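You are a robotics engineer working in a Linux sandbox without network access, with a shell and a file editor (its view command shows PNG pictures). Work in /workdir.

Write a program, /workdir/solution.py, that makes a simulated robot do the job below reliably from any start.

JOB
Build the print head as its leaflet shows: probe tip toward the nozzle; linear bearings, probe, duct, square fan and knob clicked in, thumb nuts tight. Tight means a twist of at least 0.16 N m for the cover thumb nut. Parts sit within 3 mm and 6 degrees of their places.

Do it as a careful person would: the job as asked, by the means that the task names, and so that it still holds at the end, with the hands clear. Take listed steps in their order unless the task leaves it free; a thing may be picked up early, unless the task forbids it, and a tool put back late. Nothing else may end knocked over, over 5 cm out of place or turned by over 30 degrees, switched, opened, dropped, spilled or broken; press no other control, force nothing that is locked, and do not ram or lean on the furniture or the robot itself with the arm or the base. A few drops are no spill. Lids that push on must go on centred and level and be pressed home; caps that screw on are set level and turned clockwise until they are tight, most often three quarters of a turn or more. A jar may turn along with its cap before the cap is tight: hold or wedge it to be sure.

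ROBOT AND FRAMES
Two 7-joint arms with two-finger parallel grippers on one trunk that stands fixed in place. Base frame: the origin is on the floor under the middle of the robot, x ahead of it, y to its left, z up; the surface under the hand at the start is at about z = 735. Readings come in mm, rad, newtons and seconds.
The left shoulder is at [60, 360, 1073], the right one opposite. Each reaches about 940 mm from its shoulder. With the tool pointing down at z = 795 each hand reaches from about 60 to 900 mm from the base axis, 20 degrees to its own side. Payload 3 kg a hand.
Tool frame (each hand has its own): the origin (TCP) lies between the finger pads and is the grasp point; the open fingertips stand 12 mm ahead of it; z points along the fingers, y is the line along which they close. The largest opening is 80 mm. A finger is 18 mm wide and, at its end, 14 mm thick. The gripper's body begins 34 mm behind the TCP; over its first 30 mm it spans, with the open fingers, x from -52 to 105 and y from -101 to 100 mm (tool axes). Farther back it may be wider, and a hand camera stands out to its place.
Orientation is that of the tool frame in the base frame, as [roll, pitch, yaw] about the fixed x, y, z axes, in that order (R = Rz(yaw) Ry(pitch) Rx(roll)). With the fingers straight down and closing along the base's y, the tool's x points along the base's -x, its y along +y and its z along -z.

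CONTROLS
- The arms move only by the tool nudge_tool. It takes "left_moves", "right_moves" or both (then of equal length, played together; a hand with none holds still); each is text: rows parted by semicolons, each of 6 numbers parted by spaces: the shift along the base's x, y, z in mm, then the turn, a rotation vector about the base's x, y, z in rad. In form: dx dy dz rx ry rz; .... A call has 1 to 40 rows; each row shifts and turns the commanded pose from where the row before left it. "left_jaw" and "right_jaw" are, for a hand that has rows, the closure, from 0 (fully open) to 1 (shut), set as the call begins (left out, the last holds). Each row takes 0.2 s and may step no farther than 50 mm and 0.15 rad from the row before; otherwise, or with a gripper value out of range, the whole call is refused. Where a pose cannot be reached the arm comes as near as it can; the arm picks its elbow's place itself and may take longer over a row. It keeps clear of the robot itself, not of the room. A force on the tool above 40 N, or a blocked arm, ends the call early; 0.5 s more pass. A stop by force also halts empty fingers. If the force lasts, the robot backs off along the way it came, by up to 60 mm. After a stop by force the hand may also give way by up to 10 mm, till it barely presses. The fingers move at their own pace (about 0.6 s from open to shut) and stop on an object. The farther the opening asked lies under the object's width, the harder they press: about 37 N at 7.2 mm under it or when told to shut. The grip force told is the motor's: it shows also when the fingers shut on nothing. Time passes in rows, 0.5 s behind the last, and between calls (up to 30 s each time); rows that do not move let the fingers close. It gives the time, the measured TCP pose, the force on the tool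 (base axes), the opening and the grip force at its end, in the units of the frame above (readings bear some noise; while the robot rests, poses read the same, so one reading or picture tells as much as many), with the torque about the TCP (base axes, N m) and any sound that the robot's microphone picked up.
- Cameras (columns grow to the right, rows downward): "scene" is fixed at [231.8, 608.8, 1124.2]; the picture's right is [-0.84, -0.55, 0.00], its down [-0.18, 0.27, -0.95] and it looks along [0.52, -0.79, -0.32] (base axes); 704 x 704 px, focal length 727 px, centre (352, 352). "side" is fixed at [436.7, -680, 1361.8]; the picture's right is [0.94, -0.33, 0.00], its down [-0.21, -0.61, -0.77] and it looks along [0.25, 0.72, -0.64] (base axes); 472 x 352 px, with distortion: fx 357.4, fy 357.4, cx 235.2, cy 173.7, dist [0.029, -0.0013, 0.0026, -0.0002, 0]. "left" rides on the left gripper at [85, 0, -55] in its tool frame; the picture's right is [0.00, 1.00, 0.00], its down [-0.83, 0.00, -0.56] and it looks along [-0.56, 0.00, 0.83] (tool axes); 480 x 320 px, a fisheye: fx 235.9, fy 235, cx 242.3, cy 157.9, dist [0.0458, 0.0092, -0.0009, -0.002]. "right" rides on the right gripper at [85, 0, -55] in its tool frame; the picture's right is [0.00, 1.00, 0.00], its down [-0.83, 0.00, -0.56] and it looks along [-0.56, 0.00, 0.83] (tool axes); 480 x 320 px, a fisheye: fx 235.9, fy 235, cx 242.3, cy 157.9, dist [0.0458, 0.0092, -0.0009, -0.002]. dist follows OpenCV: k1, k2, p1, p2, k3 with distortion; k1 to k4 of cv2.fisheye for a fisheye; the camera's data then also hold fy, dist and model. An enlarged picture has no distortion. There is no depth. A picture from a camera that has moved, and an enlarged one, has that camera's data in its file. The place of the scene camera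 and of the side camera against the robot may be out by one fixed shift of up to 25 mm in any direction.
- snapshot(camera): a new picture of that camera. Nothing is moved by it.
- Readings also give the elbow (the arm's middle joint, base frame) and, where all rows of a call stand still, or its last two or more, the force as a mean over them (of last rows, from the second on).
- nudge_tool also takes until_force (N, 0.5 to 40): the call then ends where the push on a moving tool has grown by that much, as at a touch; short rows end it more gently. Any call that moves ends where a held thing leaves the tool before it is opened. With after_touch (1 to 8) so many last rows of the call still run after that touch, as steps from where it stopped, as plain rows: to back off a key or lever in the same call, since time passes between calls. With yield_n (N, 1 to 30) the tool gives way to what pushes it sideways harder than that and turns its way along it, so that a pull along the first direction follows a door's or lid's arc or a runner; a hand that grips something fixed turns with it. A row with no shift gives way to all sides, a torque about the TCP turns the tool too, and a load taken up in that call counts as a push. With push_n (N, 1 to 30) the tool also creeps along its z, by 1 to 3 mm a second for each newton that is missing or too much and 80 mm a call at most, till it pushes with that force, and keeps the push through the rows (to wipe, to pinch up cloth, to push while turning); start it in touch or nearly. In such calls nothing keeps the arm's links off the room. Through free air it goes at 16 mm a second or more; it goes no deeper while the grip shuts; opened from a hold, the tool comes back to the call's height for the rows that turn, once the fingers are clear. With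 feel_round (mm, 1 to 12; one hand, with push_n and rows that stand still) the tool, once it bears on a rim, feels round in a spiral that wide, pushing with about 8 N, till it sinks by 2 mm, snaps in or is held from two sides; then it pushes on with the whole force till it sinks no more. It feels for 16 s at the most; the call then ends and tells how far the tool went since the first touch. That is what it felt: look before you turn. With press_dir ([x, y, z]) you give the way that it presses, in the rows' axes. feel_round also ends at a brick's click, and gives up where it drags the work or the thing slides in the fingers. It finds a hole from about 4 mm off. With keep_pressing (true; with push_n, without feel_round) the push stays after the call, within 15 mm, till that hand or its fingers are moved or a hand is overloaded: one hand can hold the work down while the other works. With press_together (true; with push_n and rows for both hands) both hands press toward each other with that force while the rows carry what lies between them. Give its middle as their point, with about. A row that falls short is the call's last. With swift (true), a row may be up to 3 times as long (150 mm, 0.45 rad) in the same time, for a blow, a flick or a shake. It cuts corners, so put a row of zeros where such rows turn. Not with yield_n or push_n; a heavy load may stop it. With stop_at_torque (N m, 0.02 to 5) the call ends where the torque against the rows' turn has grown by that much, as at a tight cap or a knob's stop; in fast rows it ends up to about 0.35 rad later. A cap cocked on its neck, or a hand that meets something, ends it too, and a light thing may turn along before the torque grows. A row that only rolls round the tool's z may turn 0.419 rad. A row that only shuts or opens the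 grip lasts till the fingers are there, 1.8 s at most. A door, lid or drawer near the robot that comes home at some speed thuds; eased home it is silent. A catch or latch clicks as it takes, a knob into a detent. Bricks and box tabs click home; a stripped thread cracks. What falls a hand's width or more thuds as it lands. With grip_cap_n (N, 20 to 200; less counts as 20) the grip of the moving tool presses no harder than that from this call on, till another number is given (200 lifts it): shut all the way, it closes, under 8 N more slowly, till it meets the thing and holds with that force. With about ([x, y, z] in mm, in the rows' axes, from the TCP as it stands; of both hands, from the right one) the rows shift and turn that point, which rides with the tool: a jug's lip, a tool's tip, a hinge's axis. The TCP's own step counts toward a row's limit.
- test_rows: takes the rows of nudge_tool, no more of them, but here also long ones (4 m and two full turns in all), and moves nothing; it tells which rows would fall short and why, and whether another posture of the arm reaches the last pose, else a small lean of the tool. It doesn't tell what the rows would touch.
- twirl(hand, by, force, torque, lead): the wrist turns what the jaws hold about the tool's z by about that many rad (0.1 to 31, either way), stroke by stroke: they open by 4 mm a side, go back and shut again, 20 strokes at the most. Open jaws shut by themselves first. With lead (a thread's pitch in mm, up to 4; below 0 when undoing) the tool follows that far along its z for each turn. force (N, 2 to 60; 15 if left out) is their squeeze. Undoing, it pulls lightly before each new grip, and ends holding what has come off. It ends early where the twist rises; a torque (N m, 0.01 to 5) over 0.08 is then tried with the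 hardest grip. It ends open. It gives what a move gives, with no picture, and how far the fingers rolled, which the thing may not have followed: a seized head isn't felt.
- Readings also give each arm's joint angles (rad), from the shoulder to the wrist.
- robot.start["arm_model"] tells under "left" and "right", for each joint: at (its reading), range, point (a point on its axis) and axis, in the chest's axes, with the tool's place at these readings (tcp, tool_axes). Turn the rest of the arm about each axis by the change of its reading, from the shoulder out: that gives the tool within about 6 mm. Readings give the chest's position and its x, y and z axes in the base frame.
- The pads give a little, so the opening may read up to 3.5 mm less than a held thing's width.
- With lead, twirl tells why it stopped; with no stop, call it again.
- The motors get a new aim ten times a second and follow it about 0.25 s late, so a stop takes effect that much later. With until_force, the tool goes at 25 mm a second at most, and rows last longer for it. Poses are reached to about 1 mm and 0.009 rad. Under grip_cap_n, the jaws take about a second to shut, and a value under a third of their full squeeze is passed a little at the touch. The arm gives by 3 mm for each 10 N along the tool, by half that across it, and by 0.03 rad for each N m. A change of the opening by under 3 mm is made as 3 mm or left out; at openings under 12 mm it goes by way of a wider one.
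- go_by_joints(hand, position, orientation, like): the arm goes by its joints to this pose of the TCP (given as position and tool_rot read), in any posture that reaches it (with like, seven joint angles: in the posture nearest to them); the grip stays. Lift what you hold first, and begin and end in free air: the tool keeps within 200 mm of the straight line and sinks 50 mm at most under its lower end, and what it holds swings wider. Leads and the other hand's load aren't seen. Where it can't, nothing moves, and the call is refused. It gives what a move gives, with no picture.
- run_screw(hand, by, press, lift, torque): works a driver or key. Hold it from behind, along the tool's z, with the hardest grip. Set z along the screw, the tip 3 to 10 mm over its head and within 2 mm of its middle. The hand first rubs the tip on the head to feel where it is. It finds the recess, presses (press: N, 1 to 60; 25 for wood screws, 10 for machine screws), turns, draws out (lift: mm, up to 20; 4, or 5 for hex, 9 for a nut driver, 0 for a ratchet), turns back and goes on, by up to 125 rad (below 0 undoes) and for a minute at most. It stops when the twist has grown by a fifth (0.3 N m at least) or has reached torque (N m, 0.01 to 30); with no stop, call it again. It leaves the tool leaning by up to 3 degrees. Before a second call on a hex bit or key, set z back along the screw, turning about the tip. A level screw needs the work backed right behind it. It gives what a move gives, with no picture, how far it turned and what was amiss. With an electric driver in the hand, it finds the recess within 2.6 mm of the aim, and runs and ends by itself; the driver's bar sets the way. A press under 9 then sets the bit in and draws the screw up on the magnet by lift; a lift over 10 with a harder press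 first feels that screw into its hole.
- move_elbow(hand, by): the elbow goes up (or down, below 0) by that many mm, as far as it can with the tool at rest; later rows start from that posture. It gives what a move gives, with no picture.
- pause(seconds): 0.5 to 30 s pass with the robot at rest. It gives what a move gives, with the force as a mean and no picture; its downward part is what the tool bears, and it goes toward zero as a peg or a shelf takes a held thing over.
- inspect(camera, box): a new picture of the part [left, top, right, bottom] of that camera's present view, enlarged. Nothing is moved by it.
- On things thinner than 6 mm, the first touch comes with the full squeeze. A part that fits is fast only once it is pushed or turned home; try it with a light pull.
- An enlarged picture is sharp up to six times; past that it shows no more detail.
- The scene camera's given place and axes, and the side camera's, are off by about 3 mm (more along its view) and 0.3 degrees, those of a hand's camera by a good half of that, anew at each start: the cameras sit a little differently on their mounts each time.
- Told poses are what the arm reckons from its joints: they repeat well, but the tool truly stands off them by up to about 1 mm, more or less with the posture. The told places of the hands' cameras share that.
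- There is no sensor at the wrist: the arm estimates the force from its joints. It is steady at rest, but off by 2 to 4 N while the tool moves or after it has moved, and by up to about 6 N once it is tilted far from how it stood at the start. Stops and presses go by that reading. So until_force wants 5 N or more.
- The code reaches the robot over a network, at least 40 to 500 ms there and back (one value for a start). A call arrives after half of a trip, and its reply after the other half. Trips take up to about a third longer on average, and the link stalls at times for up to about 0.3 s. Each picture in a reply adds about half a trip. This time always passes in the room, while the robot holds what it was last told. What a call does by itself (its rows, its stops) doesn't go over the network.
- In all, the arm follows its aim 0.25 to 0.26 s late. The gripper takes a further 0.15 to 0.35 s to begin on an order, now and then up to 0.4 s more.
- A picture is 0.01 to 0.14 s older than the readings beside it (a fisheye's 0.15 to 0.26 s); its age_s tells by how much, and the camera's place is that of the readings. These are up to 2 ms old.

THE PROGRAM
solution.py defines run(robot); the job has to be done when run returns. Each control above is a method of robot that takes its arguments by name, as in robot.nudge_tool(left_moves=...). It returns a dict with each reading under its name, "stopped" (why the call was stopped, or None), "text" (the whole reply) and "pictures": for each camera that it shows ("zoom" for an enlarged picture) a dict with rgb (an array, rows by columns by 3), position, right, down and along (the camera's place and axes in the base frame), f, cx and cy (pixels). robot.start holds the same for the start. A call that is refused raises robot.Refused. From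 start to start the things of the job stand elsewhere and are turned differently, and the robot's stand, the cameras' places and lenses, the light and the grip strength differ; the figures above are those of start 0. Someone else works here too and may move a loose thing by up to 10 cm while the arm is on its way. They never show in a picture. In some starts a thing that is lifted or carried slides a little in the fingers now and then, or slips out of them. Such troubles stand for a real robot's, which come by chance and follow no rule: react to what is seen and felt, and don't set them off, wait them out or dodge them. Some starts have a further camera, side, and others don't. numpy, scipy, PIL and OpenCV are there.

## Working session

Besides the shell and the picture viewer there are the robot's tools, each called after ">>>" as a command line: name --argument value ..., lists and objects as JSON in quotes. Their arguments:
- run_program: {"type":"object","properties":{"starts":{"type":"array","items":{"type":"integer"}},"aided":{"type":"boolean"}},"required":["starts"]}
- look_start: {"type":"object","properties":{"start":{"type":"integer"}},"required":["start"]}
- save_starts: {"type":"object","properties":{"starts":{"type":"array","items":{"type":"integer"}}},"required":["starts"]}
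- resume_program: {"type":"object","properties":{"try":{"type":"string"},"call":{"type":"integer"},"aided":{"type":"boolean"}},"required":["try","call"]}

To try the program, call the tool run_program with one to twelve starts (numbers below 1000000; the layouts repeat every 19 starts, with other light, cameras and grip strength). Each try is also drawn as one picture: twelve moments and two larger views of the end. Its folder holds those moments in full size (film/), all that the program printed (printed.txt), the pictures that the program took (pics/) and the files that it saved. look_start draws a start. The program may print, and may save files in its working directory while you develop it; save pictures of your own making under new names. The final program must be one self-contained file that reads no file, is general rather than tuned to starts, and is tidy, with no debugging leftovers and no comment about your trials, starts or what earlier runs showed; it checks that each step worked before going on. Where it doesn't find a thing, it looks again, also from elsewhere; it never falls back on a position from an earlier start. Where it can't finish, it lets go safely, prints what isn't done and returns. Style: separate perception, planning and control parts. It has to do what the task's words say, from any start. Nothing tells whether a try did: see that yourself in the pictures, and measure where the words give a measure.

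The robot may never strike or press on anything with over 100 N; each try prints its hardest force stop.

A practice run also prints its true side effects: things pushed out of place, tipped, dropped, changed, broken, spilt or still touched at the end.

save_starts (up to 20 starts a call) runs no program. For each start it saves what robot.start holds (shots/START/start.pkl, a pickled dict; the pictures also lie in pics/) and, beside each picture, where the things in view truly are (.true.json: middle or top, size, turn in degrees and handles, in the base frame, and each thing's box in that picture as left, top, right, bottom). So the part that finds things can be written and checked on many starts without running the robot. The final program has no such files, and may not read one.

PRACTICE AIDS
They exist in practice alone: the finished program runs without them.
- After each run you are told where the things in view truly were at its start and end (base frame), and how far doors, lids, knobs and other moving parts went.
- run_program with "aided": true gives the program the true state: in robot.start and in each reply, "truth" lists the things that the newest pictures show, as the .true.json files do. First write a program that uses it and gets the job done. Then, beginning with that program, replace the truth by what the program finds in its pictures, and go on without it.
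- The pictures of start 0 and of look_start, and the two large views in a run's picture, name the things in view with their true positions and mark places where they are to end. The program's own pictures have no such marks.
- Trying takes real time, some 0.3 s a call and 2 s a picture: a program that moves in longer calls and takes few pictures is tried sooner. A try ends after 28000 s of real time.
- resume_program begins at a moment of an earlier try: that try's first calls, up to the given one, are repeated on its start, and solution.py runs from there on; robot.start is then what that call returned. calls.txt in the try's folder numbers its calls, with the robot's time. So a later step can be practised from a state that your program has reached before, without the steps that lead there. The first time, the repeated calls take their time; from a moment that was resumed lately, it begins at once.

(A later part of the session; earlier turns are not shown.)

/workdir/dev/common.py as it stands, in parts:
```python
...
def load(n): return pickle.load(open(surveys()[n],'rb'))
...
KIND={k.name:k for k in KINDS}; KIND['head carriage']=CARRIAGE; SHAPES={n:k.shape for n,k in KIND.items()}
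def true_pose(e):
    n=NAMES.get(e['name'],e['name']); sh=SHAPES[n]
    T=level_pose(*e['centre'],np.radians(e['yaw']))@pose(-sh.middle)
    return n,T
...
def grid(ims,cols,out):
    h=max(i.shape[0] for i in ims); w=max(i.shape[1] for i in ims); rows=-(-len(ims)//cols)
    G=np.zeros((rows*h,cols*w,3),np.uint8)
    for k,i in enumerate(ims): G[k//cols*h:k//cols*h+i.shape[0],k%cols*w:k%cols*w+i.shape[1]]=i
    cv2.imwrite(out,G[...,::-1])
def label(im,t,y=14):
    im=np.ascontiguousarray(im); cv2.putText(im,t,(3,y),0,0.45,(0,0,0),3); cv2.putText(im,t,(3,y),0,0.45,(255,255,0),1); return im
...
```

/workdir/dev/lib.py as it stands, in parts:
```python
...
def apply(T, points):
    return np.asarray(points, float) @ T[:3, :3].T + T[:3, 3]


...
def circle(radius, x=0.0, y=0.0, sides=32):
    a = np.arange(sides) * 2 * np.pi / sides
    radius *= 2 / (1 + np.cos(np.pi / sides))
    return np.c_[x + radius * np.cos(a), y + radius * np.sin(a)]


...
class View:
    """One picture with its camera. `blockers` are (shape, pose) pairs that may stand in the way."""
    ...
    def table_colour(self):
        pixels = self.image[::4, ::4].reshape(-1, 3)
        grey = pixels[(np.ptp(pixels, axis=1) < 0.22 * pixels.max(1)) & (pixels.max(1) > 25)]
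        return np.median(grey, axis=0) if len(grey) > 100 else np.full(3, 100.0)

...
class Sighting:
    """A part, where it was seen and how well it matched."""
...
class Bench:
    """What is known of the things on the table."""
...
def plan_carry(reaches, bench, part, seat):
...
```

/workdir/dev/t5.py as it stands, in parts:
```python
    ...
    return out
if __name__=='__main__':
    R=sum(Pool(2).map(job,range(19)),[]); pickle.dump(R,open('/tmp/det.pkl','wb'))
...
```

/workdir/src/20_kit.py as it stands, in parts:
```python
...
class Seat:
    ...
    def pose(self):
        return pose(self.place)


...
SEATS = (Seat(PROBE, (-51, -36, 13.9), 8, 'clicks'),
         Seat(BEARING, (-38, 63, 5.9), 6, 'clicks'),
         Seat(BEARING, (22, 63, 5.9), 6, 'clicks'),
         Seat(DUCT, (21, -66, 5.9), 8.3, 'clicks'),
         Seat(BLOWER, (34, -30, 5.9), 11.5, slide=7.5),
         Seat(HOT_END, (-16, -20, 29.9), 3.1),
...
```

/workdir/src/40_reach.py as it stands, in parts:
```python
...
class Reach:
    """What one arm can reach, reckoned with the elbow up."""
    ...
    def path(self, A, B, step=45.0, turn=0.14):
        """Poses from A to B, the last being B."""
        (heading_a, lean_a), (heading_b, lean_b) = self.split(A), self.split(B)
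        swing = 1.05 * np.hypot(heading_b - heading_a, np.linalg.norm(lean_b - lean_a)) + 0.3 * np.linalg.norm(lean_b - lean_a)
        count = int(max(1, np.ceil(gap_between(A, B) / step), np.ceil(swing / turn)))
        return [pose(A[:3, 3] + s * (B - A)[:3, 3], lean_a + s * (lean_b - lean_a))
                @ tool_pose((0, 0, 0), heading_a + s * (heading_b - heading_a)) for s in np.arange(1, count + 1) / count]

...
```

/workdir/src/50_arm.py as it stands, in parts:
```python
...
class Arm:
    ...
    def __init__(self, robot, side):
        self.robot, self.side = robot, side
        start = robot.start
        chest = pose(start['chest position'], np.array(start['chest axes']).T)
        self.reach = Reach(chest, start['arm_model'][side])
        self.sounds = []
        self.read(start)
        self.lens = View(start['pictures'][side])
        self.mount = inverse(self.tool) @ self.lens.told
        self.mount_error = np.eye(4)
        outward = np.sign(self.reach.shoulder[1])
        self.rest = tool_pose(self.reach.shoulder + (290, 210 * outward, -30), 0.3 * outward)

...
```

View /workdir/pics/m.png

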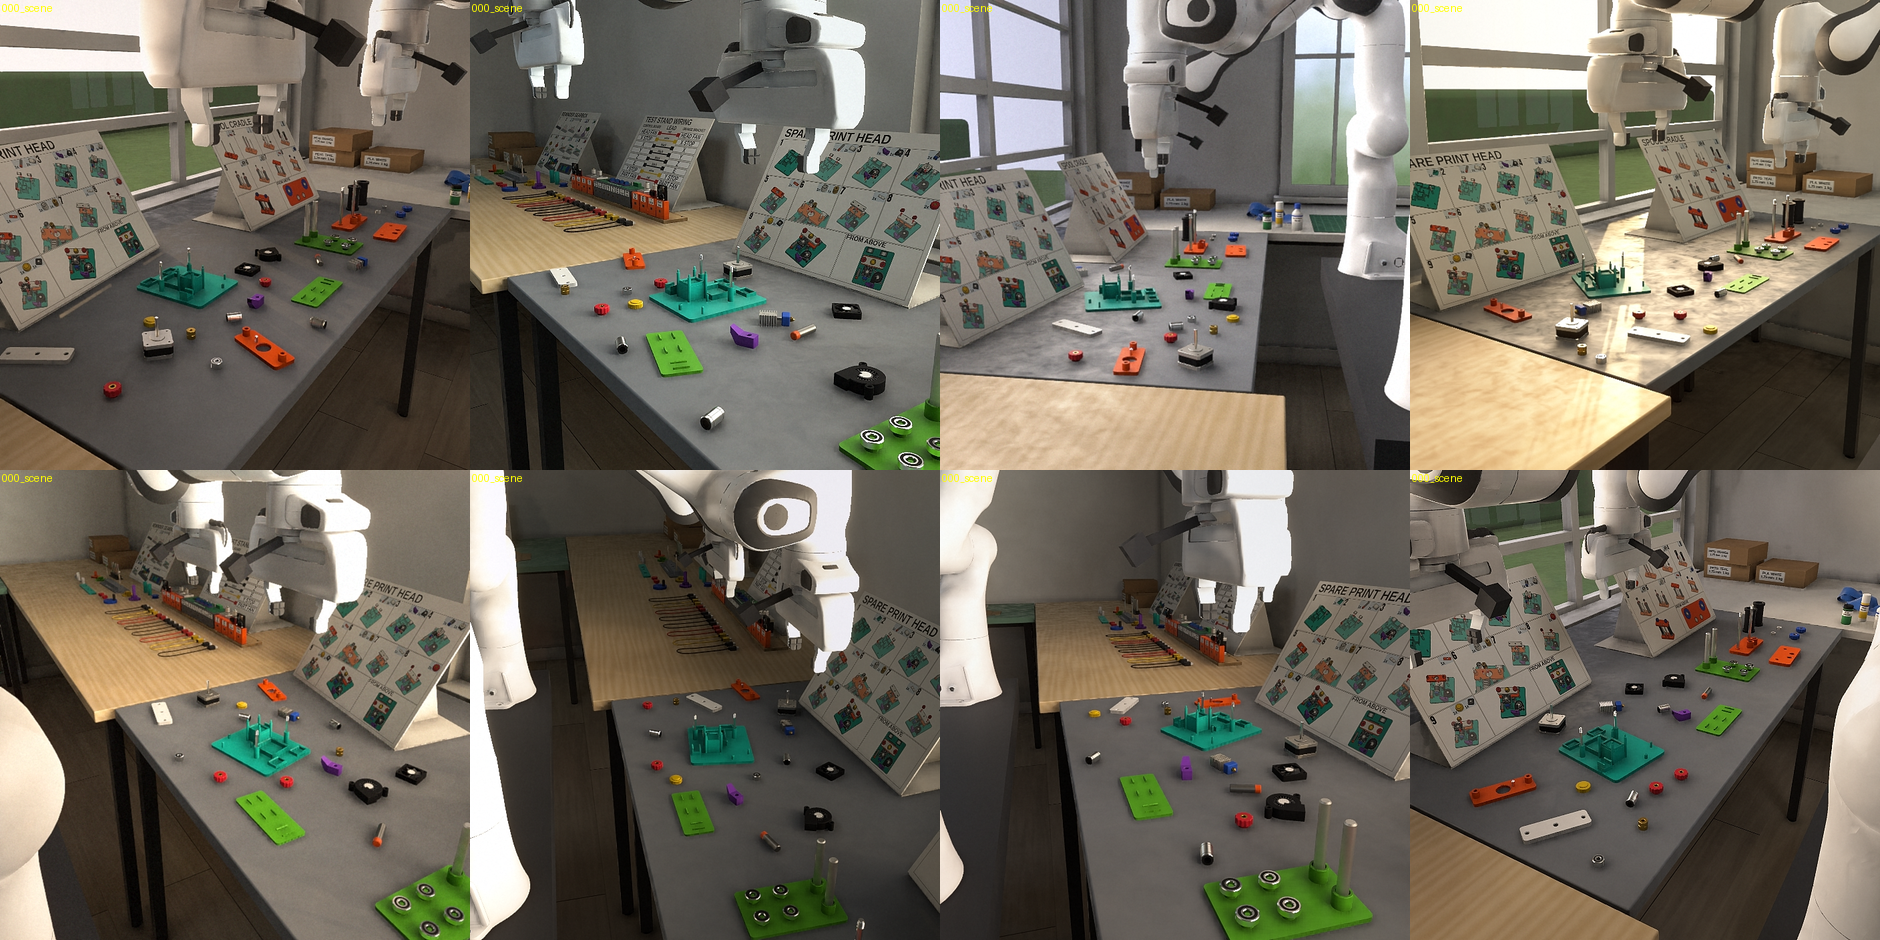

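```bash
cd /workdir
cat > dev/t9.py <<'E'
from common import *
def reaches(n):
    st=load(n)['start']; chest=pose(st['chest position'],np.array(st['chest axes']).T)
    return {s:Reach(chest,st['arm_model'][s]) for s in ('left','right')}
if __name__=='__main__':
  ims=[]
  for n in range(19):
    R=reaches(n); tr=[true_pose(e) for e in load(n)['truth']]
    for _,T in tr: T[2,3]=735
    b=Bench(tr[0][1]); b.loose=[Sighting(KIND[m],T) for m,T in tr[1:]]; o=[]; t=time.time()
    if tr[0][1][0,3]>690:
        im=np.full((520,900,3),60,np.uint8)
        for m,T in tr:
            p=apply(T,SHAPES[m].corners); px=np.c_[450-p[:,1],1000-p[:,0]].astype(np.int32); cv2.fillPoly(im,[cv2.convexHull(px)],(200,200,200)); cv2.putText(im,m[:6],tuple(map(int,px.mean(0))),0,.45,(255,255,0))
        for y in(-360,360): cv2.circle(im,(450-y,940),790,(255,0,0)); cv2.circle(im,(450-y,940),730,(0,255,0))
        ims.append(label(im,str(n)))
    for seat in SEATS:
        p=next(p for p in b.loose if p.kind is seat.kind); c=plan_carry(R,b,p,seat)
        o.append('%s%.1f'%(c.side[0],c.cost) if c else '--'+seat.kind.name[:5]); b.loose.remove(p); b.seated[seat]=seat.pose
    print(n,tr[0][1][:2,3],' '.join(o),'%.0fs'%(time.time()-t))
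  grid(ims,2,'pics/m.png')
E
python3 dev/t9.py
```

```text
0 [772. -65.] r0.0 --beari r1.4 r0.0 --blowe r0.1 r0.7 r0.8 l1.9 r1.4 --cover --thumb --thumb r1.1 r0.1 1s
1 [554.   3.] r2.2 l0.4 l0.4 l0.1 r0.5 r1.0 l0.0 l0.4 r0.1 r0.8 l0.0 r0.0 l0.0 l0.0 r0.0 3s
2 [598. -91.] r0.0 r0.3 r0.1 r0.0 r0.5 r0.0 r0.0 l0.5 r0.1 r0.8 r0.0 r0.0 r0.0 r0.0 r0.0 4s
3 [512.  -9.] r0.0 r0.1 r1.7 r0.0 r0.5 r0.0 l0.0 l0.4 r0.1 l0.8 l0.0 r0.0 l0.0 l0.0 r0.0 4s
4 [484.  -4.] l0.0 l0.1 r0.1 l0.0 r0.7 l0.0 l0.0 l0.5 r0.1 l0.8 r0.0 l0.0 l0.0 l0.0 r0.0 4s
5 [542.  83.] r0.0 r0.2 l0.1 r0.0 r0.5 r3.0 l0.0 l1.2 r0.1 l0.8 l0.0 r0.0 l0.0 r0.0 r0.0 3s
6 [596. -30.] r0.0 r0.1 r0.1 l0.0 r0.9 r0.0 r0.0 l0.4 r0.1 r0.8 l0.0 l0.0 l0.0 r0.0 r0.0 3s
7 [479. -29.] l0.0 l0.2 r0.1 l0.0 r0.5 r0.0 l0.0 l0.4 r0.1 r0.8 r0.0 r0.0 r0.0 r0.0 r0.0 4s
8 [492.  32.] l0.2 r0.1 r0.1 r0.0 r0.5 r0.1 l0.0 l0.4 r0.1 r0.8 r0.0 l0.0 l0.0 l0.0 l0.2 3s
9 [530. -11.] r0.6 l0.1 r0.3 l0.0 r0.8 r0.0 r0.0 l0.4 l0.1 l0.8 r0.0 r0.0 r0.0 r0.0 r0.0 4s
10 [521. -99.] l0.0 l0.1 r0.1 r0.0 r0.6 r0.0 r0.0 r0.4 r0.1 l0.8 l0.0 r0.0 r0.0 r0.0 r0.0 4s
11 [605.  84.] l0.0 r0.1 l0.1 r0.0 l0.5 r1.9 l0.0 l1.0 l0.1 r0.9 l0.0 l0.0 r0.0 l0.0 l0.0 3s
12 [600.  11.] r0.0 r0.1 r0.1 r0.0 r0.5 r0.0 l0.0 l0.4 l0.1 l0.8 l0.0 l0.0 r0.0 l0.0 r0.1 4s
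13 [779. -14.] --probe --beari r3.1 r0.1 r0.7 l0.6 l1.4 --extru r2.7 r3.3 r1.2 --thumb r0.4 r1.0 l0.6 1s
14 [553.  -1.] r0.0 l0.2 r0.1 r0.0 r0.5 r0.0 l0.0 l0.4 l0.1 r0.8 r0.0 l0.0 l0.0 r0.0 r0.0 4s
15 [521.  14.] r2.4 l0.2 l0.2 r0.0 r0.5 r0.4 l0.0 l0.4 r0.1 l0.8 r0.0 r0.0 r0.0 l0.0 r0.0 3s
16 [527.  85.] r0.0 l0.1 r0.2 l0.0 r0.5 r0.0 l0.0 l0.4 r0.3 r0.8 l0.0 l0.0 r0.0 l0.0 r0.0 4s
17 [531.  10.] l0.0 l0.1 r0.1 l0.0 r0.5 l0.0 l0.0 l0.4 r0.1 l0.8 r0.0 l0.0 r0.0 r0.0 r0.0 3s
18 [626.  69.] l0.0 r1.4 r0.1 l0.8 r0.6 l0.0 r0.0 l0.4 r0.1 l0.8 r0.0 l0.0 l0.0 l0.0 l0.0 3s
```

View /workdir/pics/m.png

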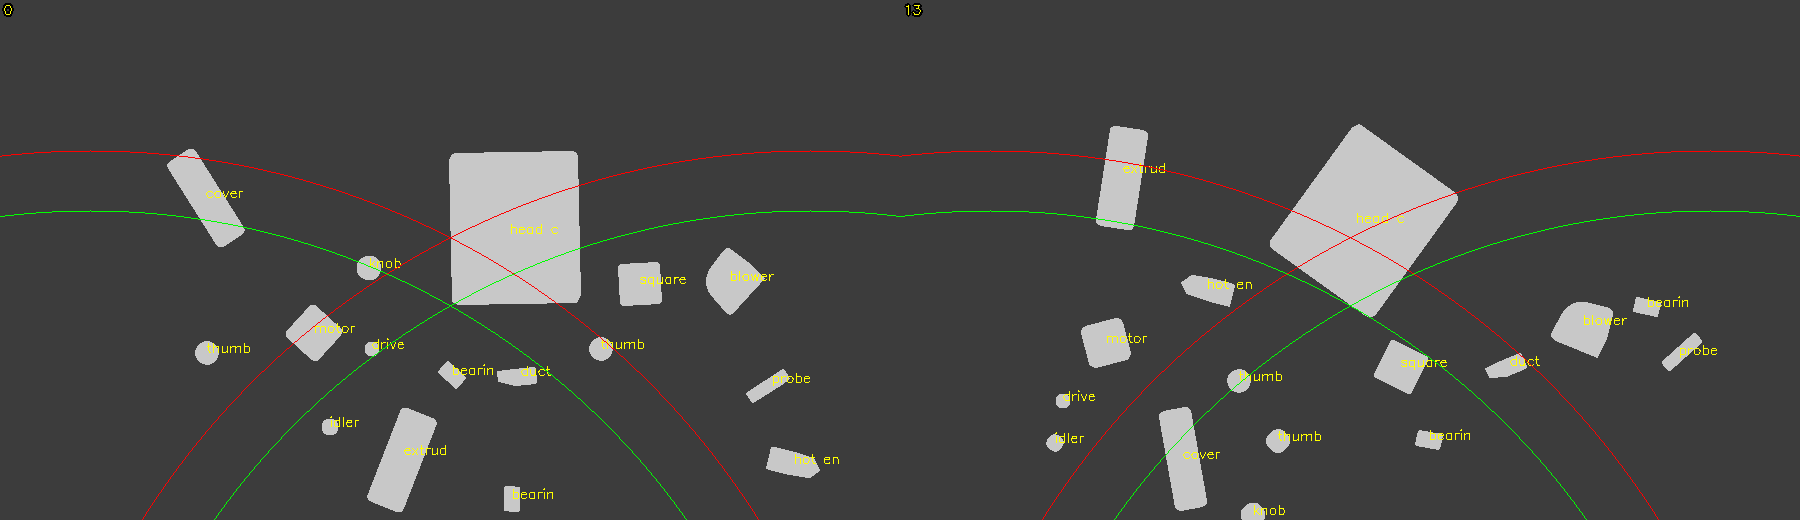

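```bash
cd /workdir && ls runs/013_start7/pics | sed -n '1,3p;12,14p'; df -h . | tail -1; python3 - <<'E'
import sys; sys.path.insert(0,'dev')
from common import *
for n in (2,6,7,13,15):
    d=load(n)
    print(n,[int(View(q['pic']).table_colour.mean()) for q in d['cal']['left'][:1]+d['tiles'][:6]],[int(View(q['pic']).table_colour.mean()) for q in d['cal']['right'][:1]+d['tiles'][6:]], int(View(d['start']['pictures']['left']).table_colour.mean()))
d=load(6); grid([cv2.resize(q['pic']['rgb'],(300,300),interpolation=cv2.INTER_AREA) for q in d['tiles']],6,'pics/m.png')
E
```

```text
000_left.json
000_left.png
000_right.json
006_zoom.png
008_zoom.json
008_zoom.png
/dev/vda        252G  2.5G   79G   4% /
2 [124, 113, 125, 138, 120, 121, 109] [117, 113, 122, 112, 114, 122, 115] 115
6 [118, 94, 121, 130, 129, 104, 81] [124, 135, 145, 130, 130, 122, 109] 102
7 [88, 76, 91, 95, 93, 81, 83] [93, 76, 90, 98, 94, 80, 74] 90
13 [99, 67, 82, 112, 89, 70, 55] [75, 96, 95, 107, 102, 95, 84] 101
15 [81, 81, 71, 81, 83, 73, 60] [88, 94, 90, 95, 89, 80, 87] 79
```

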